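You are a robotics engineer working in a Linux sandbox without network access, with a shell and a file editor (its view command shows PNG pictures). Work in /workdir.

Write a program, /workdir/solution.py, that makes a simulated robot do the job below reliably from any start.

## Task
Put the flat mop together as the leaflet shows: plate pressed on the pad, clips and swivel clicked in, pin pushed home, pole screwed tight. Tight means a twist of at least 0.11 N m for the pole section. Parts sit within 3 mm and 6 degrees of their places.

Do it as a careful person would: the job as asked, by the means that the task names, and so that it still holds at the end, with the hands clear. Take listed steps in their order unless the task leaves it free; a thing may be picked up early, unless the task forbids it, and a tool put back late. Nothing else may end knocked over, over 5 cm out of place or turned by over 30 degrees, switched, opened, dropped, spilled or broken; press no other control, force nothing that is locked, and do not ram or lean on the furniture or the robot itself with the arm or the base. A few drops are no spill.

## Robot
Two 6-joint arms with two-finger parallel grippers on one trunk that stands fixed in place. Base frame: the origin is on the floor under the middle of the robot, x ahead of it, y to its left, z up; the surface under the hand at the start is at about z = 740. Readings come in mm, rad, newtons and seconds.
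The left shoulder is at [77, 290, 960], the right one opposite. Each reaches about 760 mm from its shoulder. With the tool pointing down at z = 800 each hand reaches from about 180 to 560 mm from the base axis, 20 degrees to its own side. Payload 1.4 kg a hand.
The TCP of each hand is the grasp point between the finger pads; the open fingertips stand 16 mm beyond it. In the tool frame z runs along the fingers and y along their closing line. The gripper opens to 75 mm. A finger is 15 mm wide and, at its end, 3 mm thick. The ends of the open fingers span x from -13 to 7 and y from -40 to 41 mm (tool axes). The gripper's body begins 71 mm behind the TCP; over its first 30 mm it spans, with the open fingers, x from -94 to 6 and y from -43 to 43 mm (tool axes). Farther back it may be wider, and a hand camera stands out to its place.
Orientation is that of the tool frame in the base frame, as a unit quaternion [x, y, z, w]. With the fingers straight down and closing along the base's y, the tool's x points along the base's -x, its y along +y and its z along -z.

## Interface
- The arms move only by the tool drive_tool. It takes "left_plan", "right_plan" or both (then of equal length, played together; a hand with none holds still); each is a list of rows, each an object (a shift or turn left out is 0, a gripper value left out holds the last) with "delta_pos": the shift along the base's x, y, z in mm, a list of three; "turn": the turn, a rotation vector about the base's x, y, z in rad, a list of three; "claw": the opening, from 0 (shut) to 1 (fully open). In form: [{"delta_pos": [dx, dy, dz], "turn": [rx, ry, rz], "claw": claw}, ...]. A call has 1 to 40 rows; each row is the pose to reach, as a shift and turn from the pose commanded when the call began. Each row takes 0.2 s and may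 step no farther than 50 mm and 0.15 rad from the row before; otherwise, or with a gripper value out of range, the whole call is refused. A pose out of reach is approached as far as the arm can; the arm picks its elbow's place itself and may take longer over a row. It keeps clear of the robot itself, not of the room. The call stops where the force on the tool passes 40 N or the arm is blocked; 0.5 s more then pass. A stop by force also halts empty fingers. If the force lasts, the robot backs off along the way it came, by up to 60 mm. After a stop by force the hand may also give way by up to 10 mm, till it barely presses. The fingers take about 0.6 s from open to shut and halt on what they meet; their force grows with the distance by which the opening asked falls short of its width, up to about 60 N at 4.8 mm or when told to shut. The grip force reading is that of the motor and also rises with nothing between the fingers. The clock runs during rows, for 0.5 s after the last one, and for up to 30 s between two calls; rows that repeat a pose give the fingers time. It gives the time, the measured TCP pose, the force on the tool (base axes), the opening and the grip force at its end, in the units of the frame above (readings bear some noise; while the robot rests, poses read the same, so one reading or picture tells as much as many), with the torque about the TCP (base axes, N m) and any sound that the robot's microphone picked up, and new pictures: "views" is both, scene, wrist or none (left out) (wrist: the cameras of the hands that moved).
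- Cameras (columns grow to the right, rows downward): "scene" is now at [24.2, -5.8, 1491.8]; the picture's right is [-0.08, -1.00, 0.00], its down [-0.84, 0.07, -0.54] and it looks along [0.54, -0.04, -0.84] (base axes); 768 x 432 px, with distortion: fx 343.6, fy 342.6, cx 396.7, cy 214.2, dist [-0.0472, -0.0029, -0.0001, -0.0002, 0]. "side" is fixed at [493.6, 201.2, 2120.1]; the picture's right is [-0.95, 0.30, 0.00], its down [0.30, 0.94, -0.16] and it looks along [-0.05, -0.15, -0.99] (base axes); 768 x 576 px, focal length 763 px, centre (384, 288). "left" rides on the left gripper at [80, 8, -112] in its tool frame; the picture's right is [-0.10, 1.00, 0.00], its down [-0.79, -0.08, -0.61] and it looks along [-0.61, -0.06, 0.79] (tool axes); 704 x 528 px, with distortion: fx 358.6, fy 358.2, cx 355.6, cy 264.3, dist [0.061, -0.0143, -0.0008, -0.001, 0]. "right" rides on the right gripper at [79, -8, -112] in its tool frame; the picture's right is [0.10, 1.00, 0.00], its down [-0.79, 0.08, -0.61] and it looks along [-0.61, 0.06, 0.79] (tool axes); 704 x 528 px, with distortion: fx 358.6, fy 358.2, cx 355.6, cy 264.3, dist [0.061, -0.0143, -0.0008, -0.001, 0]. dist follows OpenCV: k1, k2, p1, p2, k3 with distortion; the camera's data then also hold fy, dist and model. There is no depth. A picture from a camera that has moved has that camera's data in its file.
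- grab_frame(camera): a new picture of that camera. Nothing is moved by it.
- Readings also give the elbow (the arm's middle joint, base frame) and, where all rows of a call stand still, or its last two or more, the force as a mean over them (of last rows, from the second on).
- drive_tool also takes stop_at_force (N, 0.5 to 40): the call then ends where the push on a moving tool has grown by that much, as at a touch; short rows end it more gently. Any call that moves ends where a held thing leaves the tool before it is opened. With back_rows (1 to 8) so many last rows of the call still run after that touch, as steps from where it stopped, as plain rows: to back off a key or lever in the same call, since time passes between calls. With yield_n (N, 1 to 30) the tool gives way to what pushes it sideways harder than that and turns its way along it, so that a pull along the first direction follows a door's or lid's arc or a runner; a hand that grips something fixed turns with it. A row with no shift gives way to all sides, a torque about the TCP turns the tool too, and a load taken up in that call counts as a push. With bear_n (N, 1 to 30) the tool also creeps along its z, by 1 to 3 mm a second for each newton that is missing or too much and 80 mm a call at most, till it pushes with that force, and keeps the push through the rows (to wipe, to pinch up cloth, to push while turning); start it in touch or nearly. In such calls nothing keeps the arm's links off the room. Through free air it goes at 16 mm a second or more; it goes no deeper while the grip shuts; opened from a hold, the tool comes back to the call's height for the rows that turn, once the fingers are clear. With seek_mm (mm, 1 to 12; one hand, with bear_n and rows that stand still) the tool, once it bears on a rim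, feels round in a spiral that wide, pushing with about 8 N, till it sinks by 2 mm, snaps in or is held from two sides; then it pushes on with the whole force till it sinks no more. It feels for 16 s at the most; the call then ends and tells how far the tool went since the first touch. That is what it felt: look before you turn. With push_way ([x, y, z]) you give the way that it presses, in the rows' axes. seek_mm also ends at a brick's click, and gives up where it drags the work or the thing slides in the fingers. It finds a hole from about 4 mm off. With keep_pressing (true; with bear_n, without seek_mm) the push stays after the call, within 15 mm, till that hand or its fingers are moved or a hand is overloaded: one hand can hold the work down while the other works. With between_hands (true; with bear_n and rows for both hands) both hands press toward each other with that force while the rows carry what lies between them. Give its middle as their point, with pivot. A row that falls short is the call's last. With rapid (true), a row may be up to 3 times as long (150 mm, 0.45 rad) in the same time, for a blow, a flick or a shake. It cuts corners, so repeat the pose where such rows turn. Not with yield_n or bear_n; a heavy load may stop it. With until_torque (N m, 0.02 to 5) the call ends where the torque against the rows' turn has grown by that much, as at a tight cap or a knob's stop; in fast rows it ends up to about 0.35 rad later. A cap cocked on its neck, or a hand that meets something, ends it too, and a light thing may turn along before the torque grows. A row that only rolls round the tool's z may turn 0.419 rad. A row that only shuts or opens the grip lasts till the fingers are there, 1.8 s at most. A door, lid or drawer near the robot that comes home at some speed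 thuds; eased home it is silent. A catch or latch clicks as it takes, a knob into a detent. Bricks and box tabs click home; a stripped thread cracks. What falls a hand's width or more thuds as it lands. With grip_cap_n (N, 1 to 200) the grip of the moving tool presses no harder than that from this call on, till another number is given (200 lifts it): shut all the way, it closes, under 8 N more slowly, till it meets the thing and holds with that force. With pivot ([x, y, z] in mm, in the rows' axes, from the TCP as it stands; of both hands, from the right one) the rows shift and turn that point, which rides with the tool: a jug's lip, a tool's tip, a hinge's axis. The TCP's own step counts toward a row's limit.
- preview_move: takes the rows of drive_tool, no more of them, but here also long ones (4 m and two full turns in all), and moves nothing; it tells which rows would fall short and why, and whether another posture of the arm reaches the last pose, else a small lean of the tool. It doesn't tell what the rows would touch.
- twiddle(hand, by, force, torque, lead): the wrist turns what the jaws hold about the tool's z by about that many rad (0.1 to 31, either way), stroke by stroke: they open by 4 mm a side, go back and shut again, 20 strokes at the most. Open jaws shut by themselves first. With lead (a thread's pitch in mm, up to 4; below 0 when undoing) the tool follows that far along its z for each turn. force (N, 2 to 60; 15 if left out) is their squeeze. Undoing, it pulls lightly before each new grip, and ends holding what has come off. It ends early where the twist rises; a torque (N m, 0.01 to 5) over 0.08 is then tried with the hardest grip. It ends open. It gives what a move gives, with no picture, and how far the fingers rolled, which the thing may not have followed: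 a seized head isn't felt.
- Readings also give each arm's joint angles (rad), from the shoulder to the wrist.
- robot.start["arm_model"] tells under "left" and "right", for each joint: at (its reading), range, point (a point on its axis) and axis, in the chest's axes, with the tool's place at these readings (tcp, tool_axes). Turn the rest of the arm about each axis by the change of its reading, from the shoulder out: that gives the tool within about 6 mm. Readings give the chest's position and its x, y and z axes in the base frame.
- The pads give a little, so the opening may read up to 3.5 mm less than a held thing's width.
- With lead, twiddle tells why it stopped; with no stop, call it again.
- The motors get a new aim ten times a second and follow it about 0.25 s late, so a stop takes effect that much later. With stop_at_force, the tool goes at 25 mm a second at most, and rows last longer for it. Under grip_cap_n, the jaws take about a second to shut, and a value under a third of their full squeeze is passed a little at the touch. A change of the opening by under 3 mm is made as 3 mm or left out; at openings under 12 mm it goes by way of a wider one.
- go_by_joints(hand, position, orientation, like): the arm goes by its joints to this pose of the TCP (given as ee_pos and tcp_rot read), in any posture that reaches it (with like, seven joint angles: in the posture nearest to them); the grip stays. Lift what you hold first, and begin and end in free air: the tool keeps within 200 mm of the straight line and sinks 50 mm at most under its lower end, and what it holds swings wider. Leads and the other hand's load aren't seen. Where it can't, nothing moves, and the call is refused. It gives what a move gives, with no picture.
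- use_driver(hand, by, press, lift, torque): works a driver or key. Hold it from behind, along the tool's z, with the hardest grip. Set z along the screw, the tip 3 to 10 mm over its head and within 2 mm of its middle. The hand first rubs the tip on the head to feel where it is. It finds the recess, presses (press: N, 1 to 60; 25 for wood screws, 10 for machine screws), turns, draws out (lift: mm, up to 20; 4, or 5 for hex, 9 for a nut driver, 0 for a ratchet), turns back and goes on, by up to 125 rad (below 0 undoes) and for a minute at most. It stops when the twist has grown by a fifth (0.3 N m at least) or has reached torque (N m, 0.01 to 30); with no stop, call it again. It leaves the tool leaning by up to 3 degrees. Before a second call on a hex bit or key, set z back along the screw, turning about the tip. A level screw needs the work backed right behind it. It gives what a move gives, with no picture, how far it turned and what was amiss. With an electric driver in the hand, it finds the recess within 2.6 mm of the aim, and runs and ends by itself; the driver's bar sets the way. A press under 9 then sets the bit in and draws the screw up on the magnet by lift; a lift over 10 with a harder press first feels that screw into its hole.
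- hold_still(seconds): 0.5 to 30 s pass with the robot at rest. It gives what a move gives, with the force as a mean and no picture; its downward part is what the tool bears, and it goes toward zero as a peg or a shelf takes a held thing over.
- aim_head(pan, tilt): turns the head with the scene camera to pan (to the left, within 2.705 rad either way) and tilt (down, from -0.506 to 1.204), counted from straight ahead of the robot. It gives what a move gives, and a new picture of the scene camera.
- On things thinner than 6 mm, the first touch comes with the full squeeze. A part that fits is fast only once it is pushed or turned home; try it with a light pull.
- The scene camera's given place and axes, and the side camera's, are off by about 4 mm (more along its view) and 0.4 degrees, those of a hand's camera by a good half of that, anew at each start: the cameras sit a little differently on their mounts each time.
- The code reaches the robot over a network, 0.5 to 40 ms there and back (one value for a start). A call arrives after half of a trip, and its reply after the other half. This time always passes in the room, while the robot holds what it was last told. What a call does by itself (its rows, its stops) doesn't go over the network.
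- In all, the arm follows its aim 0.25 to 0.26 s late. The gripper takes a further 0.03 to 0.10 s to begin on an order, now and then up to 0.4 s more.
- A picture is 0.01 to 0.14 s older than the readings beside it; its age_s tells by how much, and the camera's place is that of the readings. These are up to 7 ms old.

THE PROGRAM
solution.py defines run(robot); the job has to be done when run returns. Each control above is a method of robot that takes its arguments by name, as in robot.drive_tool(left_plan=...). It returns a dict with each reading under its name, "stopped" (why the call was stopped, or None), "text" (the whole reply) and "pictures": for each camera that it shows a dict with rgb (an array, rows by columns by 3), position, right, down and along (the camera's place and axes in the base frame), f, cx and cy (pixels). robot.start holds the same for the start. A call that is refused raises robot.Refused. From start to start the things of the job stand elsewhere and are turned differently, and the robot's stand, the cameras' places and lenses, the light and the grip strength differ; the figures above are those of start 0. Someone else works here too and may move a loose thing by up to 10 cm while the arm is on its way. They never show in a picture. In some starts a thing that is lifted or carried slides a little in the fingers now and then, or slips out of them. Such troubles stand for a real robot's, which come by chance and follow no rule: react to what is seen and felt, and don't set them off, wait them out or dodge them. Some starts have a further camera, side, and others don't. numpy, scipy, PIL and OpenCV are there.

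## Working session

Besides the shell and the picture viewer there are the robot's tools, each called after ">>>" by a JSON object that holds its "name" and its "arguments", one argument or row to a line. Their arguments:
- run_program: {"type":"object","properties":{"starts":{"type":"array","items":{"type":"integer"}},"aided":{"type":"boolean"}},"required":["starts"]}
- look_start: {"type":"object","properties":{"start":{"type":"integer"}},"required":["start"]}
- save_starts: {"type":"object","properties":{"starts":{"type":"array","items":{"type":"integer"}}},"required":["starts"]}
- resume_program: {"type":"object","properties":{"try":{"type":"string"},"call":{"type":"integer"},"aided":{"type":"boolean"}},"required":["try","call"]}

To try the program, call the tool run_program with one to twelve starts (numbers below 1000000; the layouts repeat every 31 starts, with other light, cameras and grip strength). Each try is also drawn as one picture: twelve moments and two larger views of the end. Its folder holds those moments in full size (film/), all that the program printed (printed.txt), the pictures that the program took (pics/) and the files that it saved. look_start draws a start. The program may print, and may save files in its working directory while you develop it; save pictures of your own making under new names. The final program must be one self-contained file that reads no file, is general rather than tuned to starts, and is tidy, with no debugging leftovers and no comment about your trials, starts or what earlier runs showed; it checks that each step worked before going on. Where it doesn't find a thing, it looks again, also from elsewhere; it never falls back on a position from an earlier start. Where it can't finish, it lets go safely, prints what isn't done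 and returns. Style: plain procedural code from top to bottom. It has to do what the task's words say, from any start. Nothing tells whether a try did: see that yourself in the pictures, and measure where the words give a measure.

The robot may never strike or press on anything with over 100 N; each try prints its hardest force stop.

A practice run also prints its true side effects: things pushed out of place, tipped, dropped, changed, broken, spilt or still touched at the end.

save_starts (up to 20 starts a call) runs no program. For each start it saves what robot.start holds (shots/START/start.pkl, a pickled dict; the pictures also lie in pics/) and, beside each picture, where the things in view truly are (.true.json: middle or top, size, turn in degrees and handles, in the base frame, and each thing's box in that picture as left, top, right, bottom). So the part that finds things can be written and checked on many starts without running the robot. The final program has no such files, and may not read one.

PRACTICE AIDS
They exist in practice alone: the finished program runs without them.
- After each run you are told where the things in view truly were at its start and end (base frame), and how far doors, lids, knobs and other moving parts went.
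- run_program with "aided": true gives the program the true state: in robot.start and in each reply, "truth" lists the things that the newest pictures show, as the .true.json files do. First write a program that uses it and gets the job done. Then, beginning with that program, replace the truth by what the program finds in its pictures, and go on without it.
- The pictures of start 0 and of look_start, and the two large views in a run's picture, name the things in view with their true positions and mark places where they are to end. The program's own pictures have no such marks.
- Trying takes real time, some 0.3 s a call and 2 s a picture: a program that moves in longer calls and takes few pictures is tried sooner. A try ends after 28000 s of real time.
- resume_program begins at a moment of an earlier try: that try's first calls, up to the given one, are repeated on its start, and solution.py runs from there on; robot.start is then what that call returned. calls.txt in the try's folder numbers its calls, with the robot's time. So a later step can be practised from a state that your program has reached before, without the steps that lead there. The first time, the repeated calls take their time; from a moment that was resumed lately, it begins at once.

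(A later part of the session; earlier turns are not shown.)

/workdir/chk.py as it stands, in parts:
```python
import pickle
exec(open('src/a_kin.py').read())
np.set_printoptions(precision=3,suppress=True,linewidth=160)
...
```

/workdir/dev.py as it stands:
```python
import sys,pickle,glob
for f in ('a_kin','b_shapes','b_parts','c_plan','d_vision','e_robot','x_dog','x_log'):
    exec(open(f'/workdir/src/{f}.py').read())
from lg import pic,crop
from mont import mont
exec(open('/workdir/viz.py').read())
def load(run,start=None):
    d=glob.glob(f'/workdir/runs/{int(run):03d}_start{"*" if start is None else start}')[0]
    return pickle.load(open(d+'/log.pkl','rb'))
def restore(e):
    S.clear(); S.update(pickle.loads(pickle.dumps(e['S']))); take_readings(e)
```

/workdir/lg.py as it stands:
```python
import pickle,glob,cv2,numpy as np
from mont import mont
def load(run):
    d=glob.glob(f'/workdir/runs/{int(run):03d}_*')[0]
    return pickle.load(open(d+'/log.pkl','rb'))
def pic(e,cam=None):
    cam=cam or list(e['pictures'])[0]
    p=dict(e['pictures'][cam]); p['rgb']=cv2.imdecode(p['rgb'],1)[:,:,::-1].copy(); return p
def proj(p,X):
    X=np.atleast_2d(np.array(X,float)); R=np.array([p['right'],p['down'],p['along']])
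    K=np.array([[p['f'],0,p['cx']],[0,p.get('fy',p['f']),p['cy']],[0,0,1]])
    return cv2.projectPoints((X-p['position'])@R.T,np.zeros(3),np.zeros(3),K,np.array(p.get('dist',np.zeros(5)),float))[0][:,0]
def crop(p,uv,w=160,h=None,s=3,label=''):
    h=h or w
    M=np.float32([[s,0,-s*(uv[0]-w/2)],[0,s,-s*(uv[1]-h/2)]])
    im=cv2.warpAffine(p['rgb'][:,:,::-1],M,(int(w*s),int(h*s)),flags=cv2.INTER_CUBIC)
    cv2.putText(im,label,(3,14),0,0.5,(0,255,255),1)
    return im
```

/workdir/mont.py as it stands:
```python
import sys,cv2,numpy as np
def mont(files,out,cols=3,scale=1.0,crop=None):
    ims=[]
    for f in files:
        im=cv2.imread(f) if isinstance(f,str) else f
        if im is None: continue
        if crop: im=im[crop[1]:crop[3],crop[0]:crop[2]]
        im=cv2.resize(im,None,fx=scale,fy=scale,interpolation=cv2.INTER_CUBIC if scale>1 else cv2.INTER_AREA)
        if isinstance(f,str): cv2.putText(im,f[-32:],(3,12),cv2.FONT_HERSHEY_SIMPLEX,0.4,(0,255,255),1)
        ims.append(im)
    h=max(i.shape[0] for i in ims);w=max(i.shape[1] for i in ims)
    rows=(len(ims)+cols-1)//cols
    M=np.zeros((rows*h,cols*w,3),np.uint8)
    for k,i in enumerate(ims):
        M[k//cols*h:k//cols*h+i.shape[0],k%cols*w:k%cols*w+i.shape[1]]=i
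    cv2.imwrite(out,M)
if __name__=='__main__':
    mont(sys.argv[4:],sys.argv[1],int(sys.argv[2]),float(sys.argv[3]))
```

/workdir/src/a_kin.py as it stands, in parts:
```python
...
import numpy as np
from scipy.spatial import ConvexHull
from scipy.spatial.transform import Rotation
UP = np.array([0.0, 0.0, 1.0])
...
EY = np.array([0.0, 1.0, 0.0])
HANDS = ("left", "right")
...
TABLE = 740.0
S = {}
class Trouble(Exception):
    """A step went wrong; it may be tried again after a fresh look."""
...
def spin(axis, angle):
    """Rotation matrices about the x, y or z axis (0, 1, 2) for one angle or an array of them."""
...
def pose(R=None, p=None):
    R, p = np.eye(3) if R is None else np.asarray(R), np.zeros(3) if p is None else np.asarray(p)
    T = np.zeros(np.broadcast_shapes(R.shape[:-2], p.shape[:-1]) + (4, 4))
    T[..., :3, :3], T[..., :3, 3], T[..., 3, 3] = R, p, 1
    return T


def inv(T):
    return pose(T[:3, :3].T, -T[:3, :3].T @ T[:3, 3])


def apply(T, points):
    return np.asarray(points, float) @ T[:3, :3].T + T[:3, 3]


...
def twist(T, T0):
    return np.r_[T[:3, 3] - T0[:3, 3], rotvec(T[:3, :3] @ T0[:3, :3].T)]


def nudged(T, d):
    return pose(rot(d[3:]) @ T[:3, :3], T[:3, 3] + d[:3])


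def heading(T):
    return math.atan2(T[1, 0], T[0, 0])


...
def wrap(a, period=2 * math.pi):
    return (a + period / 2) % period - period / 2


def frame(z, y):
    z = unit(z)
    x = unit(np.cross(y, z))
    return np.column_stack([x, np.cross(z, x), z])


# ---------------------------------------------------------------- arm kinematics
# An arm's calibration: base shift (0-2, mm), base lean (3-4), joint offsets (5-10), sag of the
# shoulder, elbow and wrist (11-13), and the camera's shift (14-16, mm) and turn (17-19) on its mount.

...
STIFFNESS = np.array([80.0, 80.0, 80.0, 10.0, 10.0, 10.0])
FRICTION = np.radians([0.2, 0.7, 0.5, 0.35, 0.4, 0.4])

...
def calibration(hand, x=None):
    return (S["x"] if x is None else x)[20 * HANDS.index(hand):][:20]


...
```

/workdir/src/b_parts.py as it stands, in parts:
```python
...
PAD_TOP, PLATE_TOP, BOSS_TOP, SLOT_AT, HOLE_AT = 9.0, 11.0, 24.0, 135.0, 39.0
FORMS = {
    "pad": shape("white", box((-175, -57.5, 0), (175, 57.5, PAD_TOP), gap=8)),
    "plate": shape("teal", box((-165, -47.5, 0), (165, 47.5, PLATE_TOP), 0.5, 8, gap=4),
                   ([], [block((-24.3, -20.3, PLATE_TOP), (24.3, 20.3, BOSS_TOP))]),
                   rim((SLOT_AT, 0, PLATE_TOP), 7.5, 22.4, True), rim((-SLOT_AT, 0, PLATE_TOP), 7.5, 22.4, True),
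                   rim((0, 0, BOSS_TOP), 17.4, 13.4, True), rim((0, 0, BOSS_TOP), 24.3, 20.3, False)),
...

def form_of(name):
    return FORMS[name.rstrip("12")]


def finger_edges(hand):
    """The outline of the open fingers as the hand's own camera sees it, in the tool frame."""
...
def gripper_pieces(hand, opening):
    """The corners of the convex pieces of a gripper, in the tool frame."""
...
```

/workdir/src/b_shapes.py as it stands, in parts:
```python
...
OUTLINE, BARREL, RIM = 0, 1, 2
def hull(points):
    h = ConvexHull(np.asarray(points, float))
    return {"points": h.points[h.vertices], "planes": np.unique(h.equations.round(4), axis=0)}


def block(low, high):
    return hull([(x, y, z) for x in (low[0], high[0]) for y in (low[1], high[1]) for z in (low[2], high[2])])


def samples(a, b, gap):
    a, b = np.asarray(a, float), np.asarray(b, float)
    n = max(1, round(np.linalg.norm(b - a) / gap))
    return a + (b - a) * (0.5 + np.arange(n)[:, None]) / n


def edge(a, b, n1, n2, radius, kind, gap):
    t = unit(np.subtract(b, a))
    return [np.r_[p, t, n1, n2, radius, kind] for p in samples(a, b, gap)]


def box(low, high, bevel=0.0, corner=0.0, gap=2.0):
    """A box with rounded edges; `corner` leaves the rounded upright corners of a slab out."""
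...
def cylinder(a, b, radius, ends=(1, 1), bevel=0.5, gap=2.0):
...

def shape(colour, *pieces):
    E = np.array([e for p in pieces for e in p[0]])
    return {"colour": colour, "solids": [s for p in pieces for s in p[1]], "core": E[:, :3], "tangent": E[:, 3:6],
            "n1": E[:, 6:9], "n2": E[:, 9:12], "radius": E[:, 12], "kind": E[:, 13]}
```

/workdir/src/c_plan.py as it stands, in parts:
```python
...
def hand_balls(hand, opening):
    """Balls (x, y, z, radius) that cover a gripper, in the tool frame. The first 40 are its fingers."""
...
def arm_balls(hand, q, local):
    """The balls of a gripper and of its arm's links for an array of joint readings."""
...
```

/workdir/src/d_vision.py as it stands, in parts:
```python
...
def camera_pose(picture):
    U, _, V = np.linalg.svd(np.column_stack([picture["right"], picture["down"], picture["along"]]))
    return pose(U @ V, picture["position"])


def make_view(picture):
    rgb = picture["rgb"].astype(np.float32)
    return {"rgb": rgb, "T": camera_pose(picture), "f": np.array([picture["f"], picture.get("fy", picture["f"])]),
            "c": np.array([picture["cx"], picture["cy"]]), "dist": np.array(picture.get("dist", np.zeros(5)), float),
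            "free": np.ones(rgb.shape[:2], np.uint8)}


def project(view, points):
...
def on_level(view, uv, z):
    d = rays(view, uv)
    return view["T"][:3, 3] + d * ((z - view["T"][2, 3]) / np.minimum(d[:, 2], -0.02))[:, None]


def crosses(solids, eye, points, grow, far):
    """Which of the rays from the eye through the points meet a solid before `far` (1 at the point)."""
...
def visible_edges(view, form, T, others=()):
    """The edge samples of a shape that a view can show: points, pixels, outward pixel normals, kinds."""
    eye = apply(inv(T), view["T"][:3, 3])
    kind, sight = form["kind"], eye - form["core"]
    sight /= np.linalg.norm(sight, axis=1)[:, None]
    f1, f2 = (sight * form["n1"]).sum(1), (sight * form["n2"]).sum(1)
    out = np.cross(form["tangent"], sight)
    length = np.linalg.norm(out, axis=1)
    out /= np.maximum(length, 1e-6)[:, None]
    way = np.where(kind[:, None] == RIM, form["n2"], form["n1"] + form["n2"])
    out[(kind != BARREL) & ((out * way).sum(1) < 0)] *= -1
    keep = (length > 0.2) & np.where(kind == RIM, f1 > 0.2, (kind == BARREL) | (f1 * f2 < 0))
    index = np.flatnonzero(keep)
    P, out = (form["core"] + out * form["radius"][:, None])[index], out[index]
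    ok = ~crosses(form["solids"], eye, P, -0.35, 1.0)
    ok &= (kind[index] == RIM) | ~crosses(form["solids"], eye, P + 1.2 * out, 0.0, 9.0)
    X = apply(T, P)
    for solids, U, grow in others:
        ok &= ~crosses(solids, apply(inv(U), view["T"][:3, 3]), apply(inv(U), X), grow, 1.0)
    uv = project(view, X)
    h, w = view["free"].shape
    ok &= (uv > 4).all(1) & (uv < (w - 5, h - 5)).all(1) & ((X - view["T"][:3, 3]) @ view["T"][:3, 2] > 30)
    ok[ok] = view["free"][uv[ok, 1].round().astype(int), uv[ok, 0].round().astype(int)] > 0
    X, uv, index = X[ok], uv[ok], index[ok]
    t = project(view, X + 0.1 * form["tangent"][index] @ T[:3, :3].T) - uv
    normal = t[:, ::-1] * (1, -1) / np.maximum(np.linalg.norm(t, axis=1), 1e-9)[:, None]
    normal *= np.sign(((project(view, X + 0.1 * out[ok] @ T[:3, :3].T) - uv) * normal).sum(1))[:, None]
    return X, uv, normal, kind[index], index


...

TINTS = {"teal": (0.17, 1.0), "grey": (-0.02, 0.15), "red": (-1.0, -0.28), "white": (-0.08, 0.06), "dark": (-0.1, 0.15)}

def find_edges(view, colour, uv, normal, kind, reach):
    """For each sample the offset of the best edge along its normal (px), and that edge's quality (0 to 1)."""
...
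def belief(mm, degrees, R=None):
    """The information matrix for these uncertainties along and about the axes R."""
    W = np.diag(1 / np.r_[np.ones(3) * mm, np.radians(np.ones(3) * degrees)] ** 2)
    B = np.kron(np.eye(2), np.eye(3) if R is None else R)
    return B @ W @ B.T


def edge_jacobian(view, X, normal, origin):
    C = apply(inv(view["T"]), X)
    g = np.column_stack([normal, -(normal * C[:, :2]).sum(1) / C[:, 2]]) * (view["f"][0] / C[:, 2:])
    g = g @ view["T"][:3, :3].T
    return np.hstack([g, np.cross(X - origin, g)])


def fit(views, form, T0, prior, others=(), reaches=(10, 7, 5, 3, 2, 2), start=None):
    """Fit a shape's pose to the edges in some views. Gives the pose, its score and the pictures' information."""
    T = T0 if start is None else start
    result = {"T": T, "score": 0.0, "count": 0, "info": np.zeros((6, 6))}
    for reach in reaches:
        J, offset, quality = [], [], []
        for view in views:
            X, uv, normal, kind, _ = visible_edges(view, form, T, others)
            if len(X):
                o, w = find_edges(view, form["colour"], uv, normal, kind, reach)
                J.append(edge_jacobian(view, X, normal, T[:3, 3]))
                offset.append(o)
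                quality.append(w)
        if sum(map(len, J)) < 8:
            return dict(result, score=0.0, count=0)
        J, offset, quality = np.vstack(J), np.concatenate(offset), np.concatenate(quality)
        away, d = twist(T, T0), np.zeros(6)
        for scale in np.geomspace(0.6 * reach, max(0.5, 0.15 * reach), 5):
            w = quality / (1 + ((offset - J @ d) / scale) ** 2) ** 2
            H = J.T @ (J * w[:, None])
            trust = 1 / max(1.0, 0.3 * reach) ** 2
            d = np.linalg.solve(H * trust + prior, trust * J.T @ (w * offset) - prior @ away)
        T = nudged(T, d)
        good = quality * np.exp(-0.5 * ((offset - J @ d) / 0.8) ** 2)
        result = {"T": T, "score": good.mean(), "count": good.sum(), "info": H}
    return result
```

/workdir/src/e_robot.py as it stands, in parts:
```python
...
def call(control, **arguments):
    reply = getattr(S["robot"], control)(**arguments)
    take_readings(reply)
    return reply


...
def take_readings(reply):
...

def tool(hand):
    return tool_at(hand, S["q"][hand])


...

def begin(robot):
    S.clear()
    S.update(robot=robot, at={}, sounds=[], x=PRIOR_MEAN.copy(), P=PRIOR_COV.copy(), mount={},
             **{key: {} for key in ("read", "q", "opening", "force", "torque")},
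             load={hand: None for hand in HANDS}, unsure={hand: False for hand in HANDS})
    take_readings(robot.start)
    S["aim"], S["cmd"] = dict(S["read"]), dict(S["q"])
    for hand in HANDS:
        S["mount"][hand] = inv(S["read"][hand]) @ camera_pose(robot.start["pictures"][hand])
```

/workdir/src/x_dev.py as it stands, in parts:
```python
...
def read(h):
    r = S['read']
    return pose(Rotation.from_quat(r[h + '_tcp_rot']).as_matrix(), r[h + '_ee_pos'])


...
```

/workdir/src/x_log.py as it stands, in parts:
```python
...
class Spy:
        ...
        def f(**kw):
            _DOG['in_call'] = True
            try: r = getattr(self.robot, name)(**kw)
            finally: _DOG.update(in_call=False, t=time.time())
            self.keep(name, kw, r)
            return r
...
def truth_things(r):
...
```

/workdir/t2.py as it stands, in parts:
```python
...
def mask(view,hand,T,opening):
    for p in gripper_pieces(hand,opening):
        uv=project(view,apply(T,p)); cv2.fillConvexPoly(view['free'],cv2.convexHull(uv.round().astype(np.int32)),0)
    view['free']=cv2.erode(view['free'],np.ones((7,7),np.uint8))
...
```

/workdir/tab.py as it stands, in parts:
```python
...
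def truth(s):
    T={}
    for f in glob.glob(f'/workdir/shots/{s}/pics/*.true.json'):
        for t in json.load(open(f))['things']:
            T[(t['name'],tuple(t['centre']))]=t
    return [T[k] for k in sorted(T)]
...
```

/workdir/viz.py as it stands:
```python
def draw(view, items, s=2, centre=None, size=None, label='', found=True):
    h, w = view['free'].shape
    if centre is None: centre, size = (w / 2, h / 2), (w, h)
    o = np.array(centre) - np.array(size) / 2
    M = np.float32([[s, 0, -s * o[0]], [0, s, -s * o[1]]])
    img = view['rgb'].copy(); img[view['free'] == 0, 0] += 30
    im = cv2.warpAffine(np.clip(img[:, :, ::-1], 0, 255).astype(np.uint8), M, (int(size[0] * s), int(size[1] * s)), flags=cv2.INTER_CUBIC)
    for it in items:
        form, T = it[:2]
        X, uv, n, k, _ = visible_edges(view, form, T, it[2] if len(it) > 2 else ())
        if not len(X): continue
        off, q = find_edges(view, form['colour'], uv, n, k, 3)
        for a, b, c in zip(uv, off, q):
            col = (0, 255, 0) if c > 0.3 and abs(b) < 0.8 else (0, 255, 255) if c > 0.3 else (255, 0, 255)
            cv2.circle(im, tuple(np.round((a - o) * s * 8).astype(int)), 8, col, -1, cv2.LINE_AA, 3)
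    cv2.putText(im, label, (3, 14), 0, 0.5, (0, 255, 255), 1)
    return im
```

```bash
cd /workdir; python3 - <<'EOF'
import re
s=open('src/a_kin.py').read()
s=s.replace('''# An arm's calibration: base shift (0-2, mm), base lean (3-4), joint offsets (5-10), sag of the
# shoulder, elbow and wrist (11-13), and the camera's shift (14-16, mm) and turn (17-19) on its mount.''','''# An arm's calibration: base shift (0-2, mm), base lean (3-4), joint offsets (5-10), and the sag of the
# shoulder, elbow and wrist (11-13).''')
s=s.replace('[20 * HANDS.index(hand):][:20]','[14 * HANDS.index(hand):][:14]')
s=s.replace('np.radians([0.2, 0.7, 0.5, 0.35, 0.4, 0.4])','np.radians([0.2, 0.55, 0.4, 0.27, 0.35, 0.35])')
s=s.replace('''def inv(T):
    return pose(T[:3, :3].T, -T[:3, :3].T @ T[:3, 3])''','''def inv(T):
    R = np.swapaxes(T[..., :3, :3], -1, -2)
    return pose(R, -(R @ T[..., :3, 3:])[..., 0])''')
s=s.replace('''def frame(z, y):''','''def tilt_of(T):
    return math.acos(min(1.0, max(-1.0, T[2, 2])))


def skew(v):
    return np.array([[0, -v[2], v[1]], [v[2], 0, -v[0]], [-v[1], v[0], 0]])


def frame(z, y):''')
open('src/a_kin.py','w').write(s)

s=open('src/b_shapes.py').read()
s=s.replace('''def shape(colour, *pieces):
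    E = np.array([e for p in pieces for e in p[0]])
    return {"colour": colour, "solids": [s for p in pieces for s in p[1]], "core": E[:, :3], "tangent": E[:, 3:6],
            "n1": E[:, 6:9], "n2": E[:, 9:12], "radius": E[:, 12], "kind": E[:, 13]}''','''def shape(colour, *pieces, bare=()):
    """`bare` solids belong to the thing but don't have its colour."""
    E, painted = np.array([e for p in pieces for e in p[0]]), [s for p in pieces for s in p[1]]
    return {"colour": colour, "painted": painted, "solids": painted + list(bare), "core": E[:, :3], "tangent": E[:, 3:6],
            "n1": E[:, 6:9], "n2": E[:, 9:12], "radius": E[:, 12], "kind": E[:, 13]}''')
open('src/b_shapes.py','w').write(s)

s=open('src/b_parts.py').read()
a=s.index('    "pole"'); b=s.index('}\n\n\ndef form_of')
s=s[:a]+'''    "pole": shape("teal", cylinder((0, 0, 226), (0, 0, 266), 14), cylinder((0, 0, 20), (0, 0, 45), 12, (0, 0)),
                  bare=cylinder((0, 0, 0), (0, 0, 226), 11)[1]),
    "holder": shape("wood", box((-75, -40, 0), (75, 40, 36), 1, gap=5)),
    "leaflet": shape("white", (edge((-205, -92, 0), (205, -92, 0), -EY, -UP, 0, OUTLINE, 10),
                               [hull([(x, y, z) for x in (-210, 210) for y, z in ((-92, 0), (-85, 0), (60, 262), (64, 258))])]),
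                     bare=[hull([(x, y, z) for x in (-205, 205) for y, z in ((-85, 0), (97, 0), (64, 258))])]),
'''+s[b:]
s=s.replace('''

def form_of(name):
    return FORMS[name.rstrip("12")]
''','''
# The ways in which each thing can rest, as turns from upright, the likeliest first.
QUARTER = math.pi / 2
RESTS = {"clip": [np.eye(3), spin(1, 1.03), spin(1, QUARTER), spin(1, math.pi)], "socket": [np.eye(3), spin(0, QUARTER), spin(1, QUARTER)],
         "fork": [spin(0, QUARTER), np.eye(3), spin(1, QUARTER), spin(0, math.pi)], "pole": [np.eye(3), spin(0, QUARTER)]}


def kind_of(name):
    return name.rstrip("12")


def form_of(name):
    return FORMS[kind_of(name)]


def corners_of(name):
    return np.vstack([s["points"] for s in form_of(name)["solids"]])


def middle_of(name):
    corners = corners_of(name)
    return (corners.min(0) + corners.max(0)) / 2


def foot_of(name, R):
    """How far a thing turned like this reaches below its origin."""
    form = form_of(name)
    outline = form["kind"] == OUTLINE
    return max(-(corners_of(name) @ R[2]).min(), (form["radius"] - form["core"] @ R[2])[outline].max())
''')
open('src/b_parts.py','w').write(s)

s=open('src/d_vision.py').read()
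s=s.replace('''    for solids, U, grow in others:
        ok &= ~crosses(solids, apply(inv(U), view["T"][:3, 3]), apply(inv(U), X), grow, 1.0)
''','''    for other, U in others:
        back = inv(U)
        ok &= ~crosses(other["solids"], apply(back, view["T"][:3, 3]), apply(back, X), 0.3, 0.99)
''')
s=s.replace('''TINTS = {"teal": (0.17, 1.0), "grey": (-0.02, 0.15), "red": (-1.0, -0.28), "white": (-0.08, 0.06), "dark": (-0.1, 0.15)}''',
'''TINTS = {"teal": (0.17, 1.0), "grey": (-0.01, 0.13), "red": (-1.0, -0.28), "white": (-0.02, 0.2), "wood": (-0.35, -0.14),
         "dark": (-0.1, 0.15)}''')
a=s.index('def fit(')
s=s[:a]+'''def body(pieces, T, prior, start=None):
    """Something to fit: shapes with their poses in a common frame, where that frame is expected and how surely."""
    return {"pieces": pieces, "T": T, "prior": prior, "start": T if start is None else start}


def fit(views, bodies, others=(), reaches=(10, 7, 5, 3, 2, 2)):
    """Fit the poses of some bodies to the edges in some views; a view with a "loose" prior may shift as well.

    Gives for each body its pose, the share and number of its edge samples that were met, and its covariance.
    """
    origin, count = pose(None, bodies[0]["T"][:3, 3]), len(bodies)
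    expected, poses = [b["T"] for b in bodies] + [origin] * len(views), [b["start"] for b in bodies] + [origin] * len(views)
    prior = block_diag(*[b["prior"] for b in bodies], *[view.get("loose", belief(0.01, 0.001)) for view in views])
    for reach in reaches:
        J, offset, quality, owner = [np.zeros((0, len(prior)))], [np.zeros(0)], [np.zeros(0)], [np.zeros(0)]
        placed = [(k, form, poses[k] @ seat) for k, b in enumerate(bodies) for form, seat in b["pieces"]]
        for j, view in enumerate(views, count):
            view = dict(view, T=poses[j] @ inv(origin) @ view["T"])
            for k, form, T in placed:
                X, uv, normal, kind, _ = visible_edges(view, form, T, list(others) + [p[1:] for p in placed if p[2] is not T])
                if len(X):
                    o, w = find_edges(view, form["colour"], uv, normal, kind, min(reach, view.get("reach", 99)))
                    rows = np.zeros((len(X), len(prior)))
                    rows[:, 6 * k:6 * k + 6] = edge_jacobian(view, X, normal, poses[k][:3, 3])
                    rows[:, 6 * j:6 * j + 6] = -edge_jacobian(view, X, normal, poses[j][:3, 3])
                    J, offset, quality, owner = J + [rows], offset + [o], quality + [w], owner + [np.full(len(X), k)]
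        J, offset, quality, owner = np.vstack(J), np.concatenate(offset), np.concatenate(quality), np.concatenate(owner)
        away, d = np.concatenate([twist(T, T0) for T, T0 in zip(poses, expected)]), np.zeros(len(prior))
        for scale in np.geomspace(0.6 * reach, max(0.5, 0.15 * reach), 5):
            w = quality / (1 + ((offset - J @ d) / scale) ** 2) ** 2 / max(1.0, 0.3 * reach) ** 2
            H = J.T @ (J * w[:, None])
            d = np.linalg.solve(H + prior, J.T @ (w * offset) - prior @ away)
        poses = [nudged(T, d[6 * k:6 * k + 6]) for k, T in enumerate(poses)]
    good, C = quality * np.exp(-0.5 * ((offset - J @ d) / 0.8) ** 2), np.linalg.inv(H + prior)
    return [{"T": poses[k], "score": good[owner == k].sum() / max(12, (owner == k).sum()), "count": good[owner == k].sum(),
             "cov": C[6 * k:6 * k + 6, 6 * k:6 * k + 6], "info": H[6 * k:6 * k + 6, 6 * k:6 * k + 6]} for k in range(count)]


def fit_one(view, form, T, prior, others=(), reaches=(10, 7, 5, 3, 2, 2), start=None):
    return fit([view], [body([(form, np.eye(4))], T, prior, start)], others, reaches)[0]
'''
open('src/d_vision.py','w').write(s)
s=open('src/a_kin.py').read()
s=s.replace('from scipy.spatial import','from scipy.linalg import block_diag\nfrom scipy.spatial import',1)
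open('src/a_kin.py','w').write(s)
EOF
cat > src/f_see.py <<'EOF'


# ---------------------------------------------------------------- looking

TAN = np.array([138.0, 130.0, 105.0])
TALL = ("leaflet", "pole", "socket", "holder")


def polygons(view, point_sets):
    return [cv2.convexHull(project(view, points).astype(np.float32))[:, 0] for points in point_sets
            if ((points - view["T"][:3, 3]) @ view["T"][:3, 2]).max() > 20]


def paint(size, outlines, grow=0):
    image = np.zeros(size, np.uint8)
    for outline in outlines:
        cv2.fillConvexPoly(image, np.round(outline * 8).astype(np.int32), 1, cv2.LINE_8, 3)
    return cv2.dilate(image, np.ones((2 * grow + 1,) * 2, np.uint8)) > 0


def silhouette(view, names, grow):
    sets = [apply(S["at"][name], s["points"]) for name in names if name in S["at"] for s in form_of(name)["solids"]]
    return paint(view["free"].shape, polygons(view, sets), grow)


def hide_robot(view, camera):
    """Mark what the robot's own parts cover in a view."""
    for hand in HANDS:
        sets = [apply(tool(hand), piece) for piece in gripper_pieces(hand, S["opening"][hand])]
        view["free"][paint(view["free"].shape, polygons(view, sets), 3 if hand == camera else 6)] = 0
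        if hand != camera:
            centres, radii = (a[0][40:] if a.ndim > 1 else a[40:] for a in arm_balls(hand, S["q"][hand][None], hand_balls(hand, 75)))
            depth = (centres - view["T"][:3, 3]) @ view["T"][:3, 2]
            for uv, radius, z in zip(project(view, centres), radii, depth):
                if z > 40:
                    cv2.circle(view["free"], (round(uv[0]), round(uv[1])), round((radius + 4) * view["f"][0] / z), 0, -1)
    if camera == "scene":
        rim_ = samples((162, -432, 862), (162, 432, 862), 50)
        outline = np.round(project(view, np.vstack([rim_, (-60, 432, 862), (-60, -432, 862)]))).astype(np.int32)
        cv2.fillPoly(view["free"], [outline], 0)


def table_margin(points):
    """How far inside the table's outline these points lie."""
    T, half = S["table"]
    return (half - np.abs(apply(inv(T), points)[..., :2])).min(-1)


def balance(view, camera):
    """Take the camera's colour cast and brightness out, by the table's colour, and sort the pixels by colour."""
    h, w = view["free"].shape
    grid = np.mgrid[4:w:8, 4:h:8].reshape(2, -1).T
    bare = (view["free"] > 0) & ~silhouette(view, S["at"], 4)
    grid = grid[bare[grid[:, 1], grid[:, 0]] & (table_margin(on_level(view, grid, TABLE)) > 20)]
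    L = np.log(view["rgb"][grid[:, 1], grid[:, 0]] + 1)
    gain = S["gain"].get(camera, np.ones(3))
    for width in (0.09,) if camera in S["gain"] else (0.16, 0.07):
        d = L + np.log(gain / TAN)
        tan = (np.abs(d - d[:, 1:2]).max(1) < width) & (d[:, 1] > -1)
        if tan.sum() > 60:
            gain = S["gain"][camera] = gain / np.exp(np.median(d[tan], axis=0))
    view["rgb"] *= gain.astype(np.float32)
    L = np.log((cv2.GaussianBlur(view["rgb"], (0, 0), 0.6 if camera == "scene" else 1.0) + 4) / (TAN + 4))
    red, blue, light = L[..., 0] - L[..., 1], L[..., 2] - L[..., 1], L[..., 1]
    pale = (blue > 0.13) & (red > -0.33) & (red < 0.1)
    view["is"] = {"teal": (red <= -0.33) & (blue > 0.1), "red": red > 0.5, "wood": (red > 0.09) & (blue < -0.07),
                  "grey": pale & (light < 0.12) & (light > -1.1), "white": pale & (light > -0.05),
                  "table": (np.abs(red) < 0.09) & (np.abs(blue) < 0.07)}
    view["light"] = light
    return view


def head_view():
    view = make_view(call("grab_frame", camera="scene")["pictures"]["scene"])
    hide_robot(view, "scene")
    return dict(balance(view, "scene"), reach=5)


def hand_view(hand):
    picture = call("grab_frame", camera=hand)["pictures"][hand]
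    view = dict(make_view(picture), T=tool(hand) @ S["mount"][hand], hand=hand)
    hide_robot(view, hand)
    return balance(view, hand)


def find_table(view):
    """The table's top as a rectangle, from the pixels of its colour."""
    count, labels, stats, _ = cv2.connectedComponentsWithStats(
        cv2.morphologyEx((view["is"]["table"] & (view["free"] > 0)).astype(np.uint8), cv2.MORPH_OPEN, np.ones((5, 5))))
    if count < 2:
        raise Trouble("the table isn't in sight")
    points = on_level(view, np.argwhere(labels == 1 + stats[1:, 4].argmax())[:, ::-1], TABLE)
    centre, size, angle = cv2.minAreaRect(points[:, :2].astype(np.float32))
    S["table"] = pose(spin(2, math.radians(angle)), (*centre, TABLE)), np.array(size) / 2


def support_at(point, name):
    """The height of what a thing would rest on here."""
    tops = [TABLE]
    for other, half, top in (("pad", (175, 57), PAD_TOP), ("plate", (165, 47), PLATE_TOP)):
        if other in S["at"] and name not in (other, "pad", "leaflet", "holder") and not holder_of(other):
            if (np.abs(apply(inv(S["at"][other]), point)[:2]) < half).all():
                tops.append(S["at"][other][2, 3] + top)
    return max(tops)


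def resting(name, R, point):
    """The pose of a thing that rests, turned like this, with its middle over a point."""
    upright_pole = name == "pole" and R[2, 2] > 0.9
    height = (TABLE + 12 if upright_pole else support_at(point, name)) + foot_of(name, R)
    return pose(R, np.r_[(point - R @ middle_of(name))[:2], height])


def surroundings(*names):
    return [(form_of(name), T) for name, T in S["at"].items() if name not in names]


def candidates(view, name, near=None, within=150.0, rests=None, apart=()):
    """Poses at which a thing's silhouette matches the pixels of its colour, the best first, with their scores."""
    form, known = form_of(name), [other for other in S["at"] if other != name and other not in apart]
    own = view["is"][form["colour"]].copy()
    alike = [other for other in known if form_of(other)["colour"] == form["colour"] or other in ("leaflet", "pole")]
    grow = 3 if "hand" not in view else 7
    unknown = (view["free"] == 0) | (own & silhouette(view, alike, grow)) | silhouette(view, set(known) & set(TALL), 0)
    if form["colour"] in ("grey", "teal"):
        edging = silhouette(view, [other for other in known if other in ("pad", "plate", "socket")], grow)
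        dark = view["light"] < np.median(view["light"][edging]) - 0.4 if edging.any() else own
        solid = cv2.morphologyEx(own.astype(np.uint8), cv2.MORPH_OPEN, np.ones((2 * grow - 1,) * 2)) > 0
        own &= ~edging | (solid & dark if form["colour"] == "grey" else solid)
    own &= ~unknown
    count, labels, stats, centres = cv2.connectedComponentsWithStats(own.astype(np.uint8))
    anchor = form["painted"][0]["points"].mean(0) if name == "pole" else middle_of(name)
    found = []
    for k in 1 + np.argsort(-stats[1:, 4])[:14]:
        for order, rest in enumerate(RESTS.get(kind_of(name), [np.eye(3)])[:rests]):
            half_turn = abs(rest[2, 2]) > 0.99 and name not in ("pin", "leaflet")
            yaws = np.arange(0, math.pi if half_turn else 2 * math.pi, math.radians(7.5 if name in ("plate", "pad", "leaflet") else 15))
            for yaw in yaws[:1 if name == "pole" and half_turn else None]:
                match = match_silhouette(view, name, spin(2, yaw) @ rest, anchor, centres[k], stats[k, 4], own, unknown, near, within)
                if match is None:
                    break
                found.append((match[0] - 0.03 * order, match[1], k))
    return sorted(found, key=lambda f: -f[0])


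def match_silhouette(view, name, R, anchor, pixel, area, own, unknown, near, within):
    T = resting(name, R, on_level(view, [pixel], TABLE + 15)[0])
    for _ in range(2):
        spot = apply(T, anchor)
        T = resting(name, R, apply(T, middle_of(name)) + on_level(view, [pixel], spot[2])[0] - spot)
    middle = apply(T, middle_of(name))
    if table_margin(middle) < -40 or (near is not None and np.linalg.norm((middle - near)[:2]) > within):
        return None
    outlines = polygons(view, [apply(T, s["points"]) for s in form_of(name)["painted"]])
    size = sum(cv2.contourArea(outline) for outline in outlines)
    if not outlines or not 0.1 * size < area < 12 * size:
        return None
    scale = min(1.0, 26 / math.sqrt(size))
    rim_, slack = 3, max(4, round(0.5 * math.sqrt(size) * scale))
    low = np.floor(np.vstack(outlines).min(0) * scale) - rim_ - 1
    width, height = (np.ceil(np.vstack(outlines).max(0) * scale) + rim_ + 2 - low).astype(int)
    shapes = [outline * scale - low for outline in outlines]
    inside, around = (paint((height, width), shapes, grow).astype(np.float32) for grow in (0, rim_))
    M = np.array([[scale, 0, slack - low[0]], [0, scale, slack - low[1]]])
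    hits, blind = (cv2.warpAffine(mask.view(np.uint8), M, (width + 2 * slack, height + 2 * slack), flags=cv2.INTER_NEAREST,
                                  borderValue=border).astype(np.float32) for mask, border in ((own, 0), (unknown, 1)))
    score = (cv2.matchTemplate(hits, 3 * inside - around, cv2.TM_CCORR) + 1.3 * cv2.matchTemplate(blind, inside, cv2.TM_CCORR)) / inside.sum() - 1
    _, best, _, where = cv2.minMaxLoc(score)
    spot = apply(T, anchor)
    moved = on_level(view, project(view, spot[None]) + (np.array(where) - slack) / scale, spot[2])[0]
    return best, resting(name, R, middle + moved - spot)


def search(view, name, near=None, within=150.0, rests=None, apart=()):
    """Find a thing in a view: the best few silhouettes are fitted to the edges, and the best fit is given."""
    close, best = "hand" in view, None
    found = candidates(view, name, near, within, rests, apart)
    for match, T, _ in [f for f in found[:6 if close else 3] if f[0] > max(0.05, found[0][0] - 0.25)]:
        for lean in (0.8, 15) if close and kind_of(name) in ("socket", "clip", "fork", "pin") else (0.8,) if close else (0.2,):
            prior = belief((12, 12, max(lean / 2, 2 if close else 1)), (lean, lean, 12))
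            reaches = (14, 10, 7, 5, 3, 2, 2) if close else (5, 4, 3, 2, 2)
            result = fit_one(view, form_of(name), T, prior, surroundings(name, *apart), reaches)
            result.update(match=match, merit=result["score"] + (0.4 if close else 1.5) * match - 0.1 * (lean > 1))
            if best is None or result["merit"] > best["merit"]:
                best = result
            if result["score"] > 0.75:
                break
    return best


def survey(view, names):
    """Find these things in a view of the head's camera, the big ones first. Gives those that weren't found."""
    before = {name: S["at"].pop(name) for name in names if name in S["at"]}
    for name in ("leaflet", "plate", "pad", "holder", "pole", "socket", "pin", "fork", "clip1", "clip2"):
        for rests in (1, None) if name in names else ():
            result = search(view, name, rests=rests)
            if result and result["match"] > (0.55 if rests == 1 and kind_of(name) in RESTS else 0.15):
                S["at"][name] = result["T"]
                break
        S.setdefault('dbg', {})[name] = name in names and result and (round(result['match'], 2), round(result['score'], 2))
    return [name for name in names if name not in S["at"]]
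EOF
python3 - <<'EOF'
s=open('/workdir/src/e_robot.py').read()
s=s.replace('''def tool(hand):''','''def holder_of(name):
    return next((hand for hand in HANDS if S["load"][hand] and S["load"][hand][0] == name), None)


def tool(hand):''')
a=s.index('def begin')
s=s[:a]+'''def begin(robot):
    degree = math.radians(1)
    mean = np.r_[0, 0, 0, np.array([0, -0.3, 0, 0.35, 0.3, 0, 0, 0, 0.03, 0.02, 0.7]) * degree]
    spread = np.diag(np.r_[1, 1, 1, np.array([0.2, 0.3, 0.6, 0.5, 0.5, 2.5, 2.5, 2, 0.03, 0.06, 0.2]) * degree] ** 2)
    shared = np.diag(np.r_[8, 8, 1.5, np.zeros(11)] ** 2)
    S.clear()
    S.update(robot=robot, at={}, seat={}, sounds=[], table=(pose(None, (450, 0, TABLE)), np.array([200.0, 450.0])),
             x=np.r_[mean, mean, 0, 0, 0], P=block_diag(np.block([[spread + shared, shared], [shared, spread + shared]]), np.eye(3)),
             **{key: {} for key in ("read", "q", "opening", "force", "torque", "gain", "mount", "used")},
             load=dict.fromkeys(HANDS), bias={hand: np.zeros(6) for hand in HANDS}, unsure=dict.fromkeys(HANDS, False))
    take_readings(robot.start)
    S["aim"], S["cmd"] = dict(S["read"]), dict(S["q"])
    for hand in HANDS:
        S["mount"][hand] = inv(S["read"][hand]) @ camera_pose(robot.start["pictures"][hand])
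'''
open('/workdir/src/e_robot.py','w').write(s)
s=open('/workdir/dev.py').read()
s=s.replace("'e_robot',","'e_robot','f_see',")
open('/workdir/dev.py','w').write(s)
s=open('/workdir/viz.py').read()
open('/workdir/viz.py','w').write(s)
EOF
cat > t6.py <<'EOF'
exec(open('dev.py').read())
from tab import truth
class R_: pass
ims=[]
for s in (0,5,12,7):
    L=load(8,s); e=[e for e in L if e['call']=='aim_head'][2]
    r=R_(); r.start=pickle.load(open(f'shots/{s}/start.pkl','rb')); begin(r); take_readings(e)
    v=make_view(pic(e)); hide_robot(v,'scene'); v=dict(balance(v,'scene'),reach=5); find_table(v)
    t0=time.time(); miss=survey(v,list(FORMS)[:2]+['clip1','clip2','fork','socket','pin','pole','holder','leaflet']); tr=truth_things({'truth':truth(s)})
    print(s,'miss',miss,round(time.time()-t0,1),S['table'][0][:2,3],S['table'][1],S['dbg'])
    for n,T in S['at'].items():
        c=min((np.linalg.norm(apply(T,middle_of(n))-apply(U,middle_of(n))),k) for k,U in tr.items() if kind_of(k)==kind_of(n)) if n in tr else None
        if c: print('   ',n,(apply(T,middle_of(n))-apply(tr[c[1]],middle_of(n))).round(0),round(math.degrees(wrap(heading(T)-heading(tr[c[1]]),math.pi))),end='')
    print()
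    im=draw(v,[(form_of(n),T) for n,T in S['at'].items()],1.2)
    for n,T in S['at'].items():
        for p in polygons(v,[apply(T,s_['points']) for s_ in form_of(n)['solids']]): cv2.polylines(im,[(p*1.2).round().astype(np.int32)],True,(0,0,255),1)
    T,h=S['table']; cv2.polylines(im,[(project(v,apply(T,[(h[0]*a,h[1]*b,0) for a,b in ((1,1),(1,-1),(-1,-1),(-1,1))]))*1.2).round().astype(np.int32)],True,(255,0,0),1)
    ims.append(im)
mont(ims,'v/a.png',2)
EOF
rm -f v/a.png; python3 t6.py
```

```text
0 miss [] 1.3 [577.96 -20.01] [370.84 743.44] {'leaflet': (0.33, np.float64(0.0)), 'plate': (0.77, np.float64(0.94)), 'pad': (0.75, np.float64(0.87)), 'holder': (0.54, np.float64(0.59)), 'pole': (0.6, np.float64(0.91)), 'socket': (0.59, np.float64(0.42)), 'pin': (0.21, np.float64(0.85)), 'fork': (0.72, np.float64(0.92)), 'clip1': (0.69, np.float64(0.83)), 'clip2': (0.64, np.float64(0.87))}
    plate [-10.   7.   1.] 0    pad [-11.   8.   0.] 0    holder [-9.  5. -0.] 1    pole [-7.  6.  0.] -79    socket [241. -24. -37.] -74    pin [-9.  4. -0.] 2    fork [-11.   7.  -0.] 3    clip1 [-10.   8.  -0.] 0    clip2 [-11.   7.  -0.] 2
5 miss ['pin', 'leaflet'] 1.3 [605.02  20.53] [358.27 743.6 ] {'leaflet': None, 'plate': (0.8, np.float64(0.86)), 'pad': (0.7, np.float64(0.87)), 'holder': (0.54, np.float64(0.61)), 'pole': (0.59, np.float64(0.93)), 'socket': (0.6, np.float64(0.55)), 'pin': (0.12, np.float64(0.87)), 'fork': (0.64, np.float64(0.75)), 'clip1': (0.65, np.float64(0.87)), 'clip2': (0.64, np.float64(0.65))}
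    plate [ 0.  2. -0.] 1    pad [-1.  3.  0.] 1    holder [4. 4. 0.] 1    pole [4. 5. 0.] 75    socket [228. -52. -37.] 30    fork [-5.  1. -0.] -2    clip1 [-4.  4. -0.] -1    clip2 [-0.  4. -0.] 7
12 miss [] 1.4 [562.34  57.33] [356.36 739.23] {'leaflet': (0.51, np.float64(0.0)), 'plate': (0.8, np.float64(0.88)), 'pad': (0.72, np.float64(0.87)), 'holder': (0.55, np.float64(0.57)), 'pole': (0.64, np.float64(0.93)), 'socket': (0.66, np.float64(0.52)), 'pin': (0.35, np.float64(0.89)), 'fork': (0.71, np.float64(0.75)), 'clip1': (0.76, np.float64(0.77)), 'clip2': (0.71, np.float64(0.82))}
    leaflet [ 221. -124.   -0.] 86    plate [ 9. -2. -2.] 0    pad [ 7. -5.  0.] 0    holder [ 8. -3. -0.] -1    pole [ 6. -1. -0.] 89    socket [360.  43.  -9.] -84    pin [ 8. -3. -0.] 0    fork [ 8. -5. -0.] 1    clip1 [ 8. -7. -0.] 2    clip2 [ 8. -5. -0.] 1
7 miss [] 1.1 [595.35  28.26] [741.27 368.52] {'leaflet': (0.42, np.float64(0.0)), 'plate': (0.81, np.float64(0.93)), 'pad': (0.78, np.float64(0.92)), 'holder': (0.5, np.float64(0.71)), 'pole': (0.6, np.float64(0.92)), 'socket': (0.61, np.float64(0.39)), 'pin': (0.25, np.float64(0.87)), 'fork': (0.69, np.float64(0.84)), 'clip1': (0.73, np.float64(0.89)), 'clip2': (0.74, np.float64(0.82))}
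    plate [ 1.  5. -0.] 0    pad [1. 5. 1.] 0    holder [-0.  6. -0.] 0    pole [-2.  6.  0.] 68    socket [147. 214. -28.] 41    pin [ 2.  6. -0.] -2    fork [ 1.  6. -0.] -2    clip1 [ 0.  6. -0.] 5    clip2 [ 1.  6. -0.] 1
```

```bash
cd /workdir; cat >> t6.py <<'EOF'
EOF
cat > t7.py <<'EOF'
exec(open('dev.py').read())
class R_: pass
ims=[]
for s in (0,5,12,7):
    L=load(8,s); e=[e for e in L if e['call']=='aim_head'][2]
    r=R_(); r.start=pickle.load(open(f'shots/{s}/start.pkl','rb')); begin(r); take_readings(e)
    v=make_view(pic(e)); hide_robot(v,'scene'); v=dict(balance(v,'scene'),reach=5)
    im=np.zeros((432,768,3),np.uint8)
    for k,c in dict(table=(60,110,130),teal=(200,200,0),red=(0,0,255),wood=(0,120,255),grey=(110,110,110),white=(255,255,255)).items(): im[v['is'][k]]=c
    im[v['is']['white']&(v['light']<0.25)]=(200,170,200); im[v['free']==0]//=3; ims.append(im)
mont(ims,'v/a.png',2)
EOF
python3 t7.py
```

```text
(no output)
```

View /workdir/v/a.png

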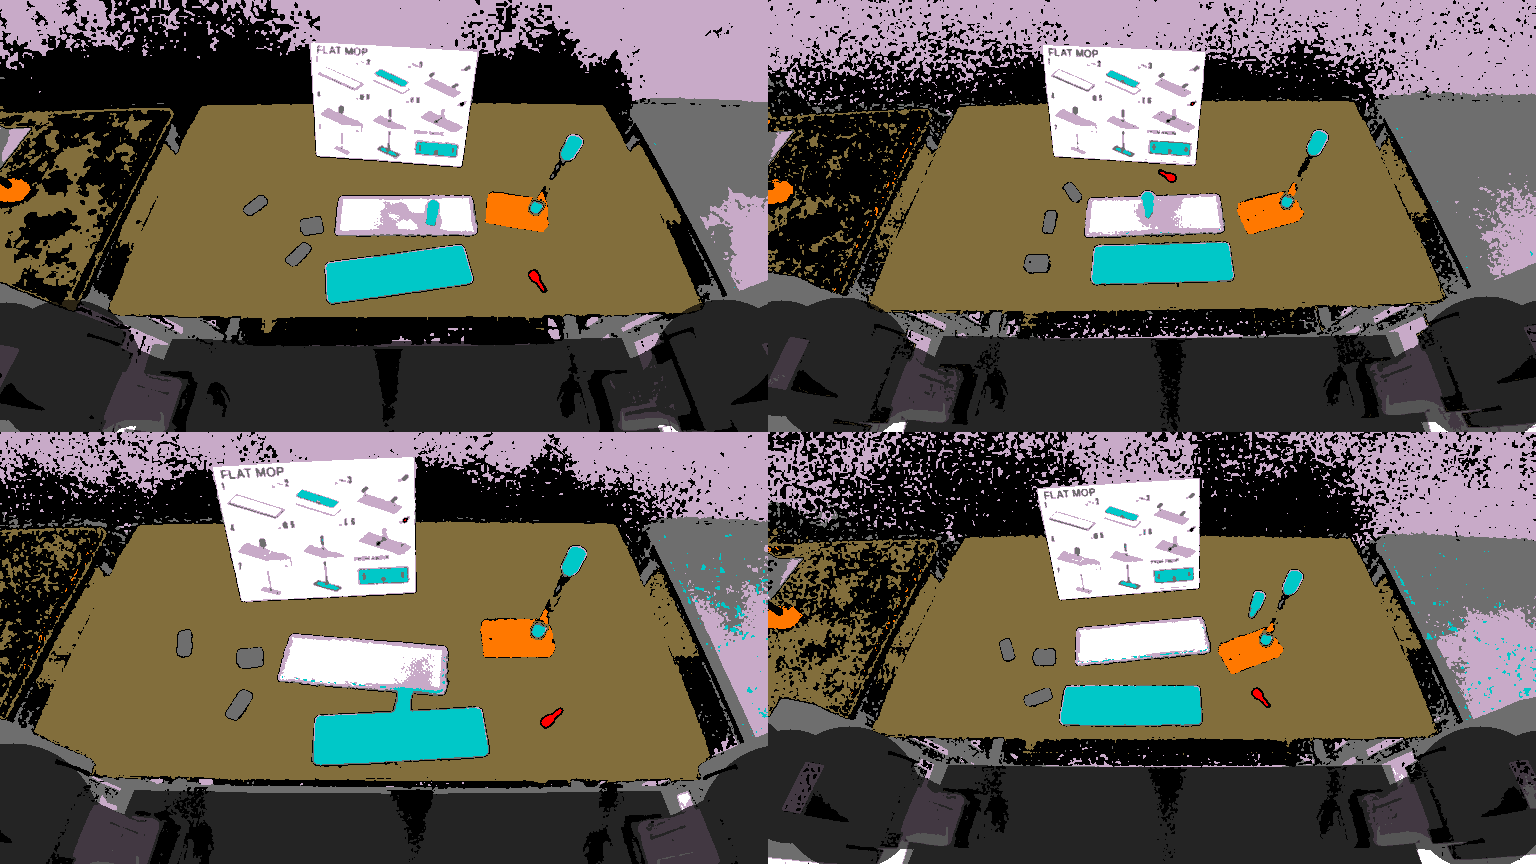

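```bash
cd /workdir; python3 - <<'EOF'
s=open('src/f_see.py').read()
s=s.replace('''                  "table": (np.abs(red) < 0.09) & (np.abs(blue) < 0.07)}
''','''                  "table": (np.abs(red) < 0.08) & (np.abs(blue) < 0.06) & (light > -0.5)}
    bright = cv2.findContours(((blue > 0.08) & (light > 0.28)).astype(np.uint8), cv2.RETR_EXTERNAL, cv2.CHAIN_APPROX_SIMPLE)[0]
    view["is"]["paper"] = cv2.drawContours(np.zeros((h, w), np.uint8), bright, -1, 1, -1) > 0
''')
s=s.replace('''"red": red > 0.5''','''"red": red > 0.38''')
s=s.replace('''np.ones((5, 5))))
    if count < 2''','''np.ones((9, 9))))
    if count < 2''')
s=s.replace('''    anchor = form["painted"][0]["points"].mean(0) if name == "pole" else middle_of(name)''','''    anchor = form["painted"][0]["points"].mean(0) if name in ("pole", "leaflet") else middle_of(name)''')
s=s.replace('''    for _ in range(2):
        spot = apply(T, anchor)''','''    for _ in range(2):
        spot = apply(T, anchor)''')
s=s.replace('''    shapes = [outline * scale - low for outline in outlines]
    inside, around = (paint((height, width), shapes, grow).astype(np.float32) for grow in (0, rim_))
''','''    shapes = [(outline * scale - low) * 3 + 1 for outline in outlines]
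    inside, around = (cv2.resize(paint((3 * height, 3 * width), shapes, grow).astype(np.float32), (width, height),
                                 interpolation=cv2.INTER_AREA) for grow in (0, 3 * rim_))
''')
s=s.replace('''            for yaw in yaws[:1 if name == "pole" and half_turn else None]:''','''            yaws = np.radians(np.arange(-130, -49, 5)) if name == "leaflet" else yaws[:1] if name == "pole" and half_turn else yaws
            for yaw in yaws:''')
s=s.replace('''("plate", "pad", "leaflet") else 15''','''("plate", "pad") else 15''')
open('src/f_see.py','w').write(s)
s=open('src/b_parts.py').read()
s=s.replace('"leaflet": shape("white"','"leaflet": shape("paper"')
open('src/b_parts.py','w').write(s)
s=open('src/d_vision.py').read()
s=s.replace('''         "dark": (-0.1, 0.15)}''','''         "paper": (-0.05, 0.06), "dark": (-0.1, 0.15)}''')
open('src/d_vision.py','w').write(s)
s=open('t6.py').read()
s=s.replace("S['dbg'])","{k:v and tuple(map(float,v)) for k,v in S['dbg'].items()})")
open('t6.py','w').write(s)
EOF
rm v/a.png; python3 t6.py
```

```text
0 miss [] 1.0 [592.48 -21.87] [355.36 686.01] {'leaflet': (0.92, 0.48), 'plate': (0.86, 0.94), 'pad': (0.84, 0.87), 'holder': (0.57, 0.59), 'pole': (0.66, 0.92), 'socket': (0.62, 0.71), 'pin': (0.53, 0.84), 'fork': (0.82, 0.92), 'clip1': (0.77, 0.87), 'clip2': (0.73, 0.84)}
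    plate [-10.   7.   1.] 0    pad [-11.   8.   0.] 0    holder [-9.  5. -0.] 1    pole [-7.  6.  0.] -79    socket [-11.   7.  -0.] 61    pin [-9.  4. -0.] 2    fork [-11.   7.  -0.] 3    clip1 [-11.   7.  -0.] 2    clip2 [-10.   8.  -0.] 0
5 miss [] 0.9 [604.33  21.22] [355.06 683.21] {'leaflet': (0.93, 0.97), 'plate': (0.83, 0.86), 'pad': (0.75, 0.87), 'holder': (0.6, 0.61), 'pole': (0.66, 0.93), 'socket': (0.55, 0.71), 'pin': (0.51, 0.86), 'fork': (0.75, 0.75), 'clip1': (0.71, 0.87), 'clip2': (0.69, 0.72)}
    plate [ 0.  2. -0.] 1    pad [-1.  4.  1.] 1    holder [4. 4. 0.] 1    pole [4. 5. 0.] 75    socket [-2.  4. -0.] 8    pin [ 1.  7. -0.] 1    fork [-5.  1. -0.] -2    clip1 [-4.  4. -0.] -1    clip2 [-6.  3. -0.] 4
12 miss [] 0.9 [566.69  61.66] [679.74 353.96] {'leaflet': (0.92, 0.64), 'plate': (0.82, 0.88), 'pad': (0.79, 0.87), 'holder': (0.62, 0.58), 'pole': (0.69, 0.93), 'socket': (0.59, 0.37), 'pin': (0.51, 0.89), 'fork': (0.78, 0.75), 'clip1': (0.84, 0.77), 'clip2': (0.76, 0.82)}
    leaflet [ 6. -1. -0.] 0    plate [ 9. -2. -2.] 0    pad [ 7. -5.  0.] 0    holder [ 8. -3. -0.] -1    pole [ 6. -1. -0.] 89    socket [ 9. -3. 19.] -52    pin [ 8. -3. -0.] 0    fork [ 8. -5. -0.] 1    clip1 [ 8. -7. -0.] 2    clip2 [ 8. -5. -0.] 1
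7 miss [] 0.7 [603.31  27.59] [682.87 354.49] {'leaflet': (0.93, 0.68), 'plate': (0.87, 0.93), 'pad': (0.82, 0.92), 'holder': (0.52, 0.71), 'pole': (0.66, 0.92), 'socket': (0.61, 0.87), 'pin': (0.63, 0.87), 'fork': (0.79, 0.84), 'clip1': (0.78, 0.89), 'clip2': (0.77, 0.82)}
    plate [ 1.  5. -0.] 0    pad [1. 5. 1.] 0    holder [-0.  6. -0.] 0    pole [-2.  6. -0.] 68    socket [-1.  6. -0.] 0    pin [ 2.  6. -0.] -2    fork [ 1.  6. -0.] -2    clip1 [ 0.  6. -0.] 5    clip2 [ 1.  6. -0.] 1
```

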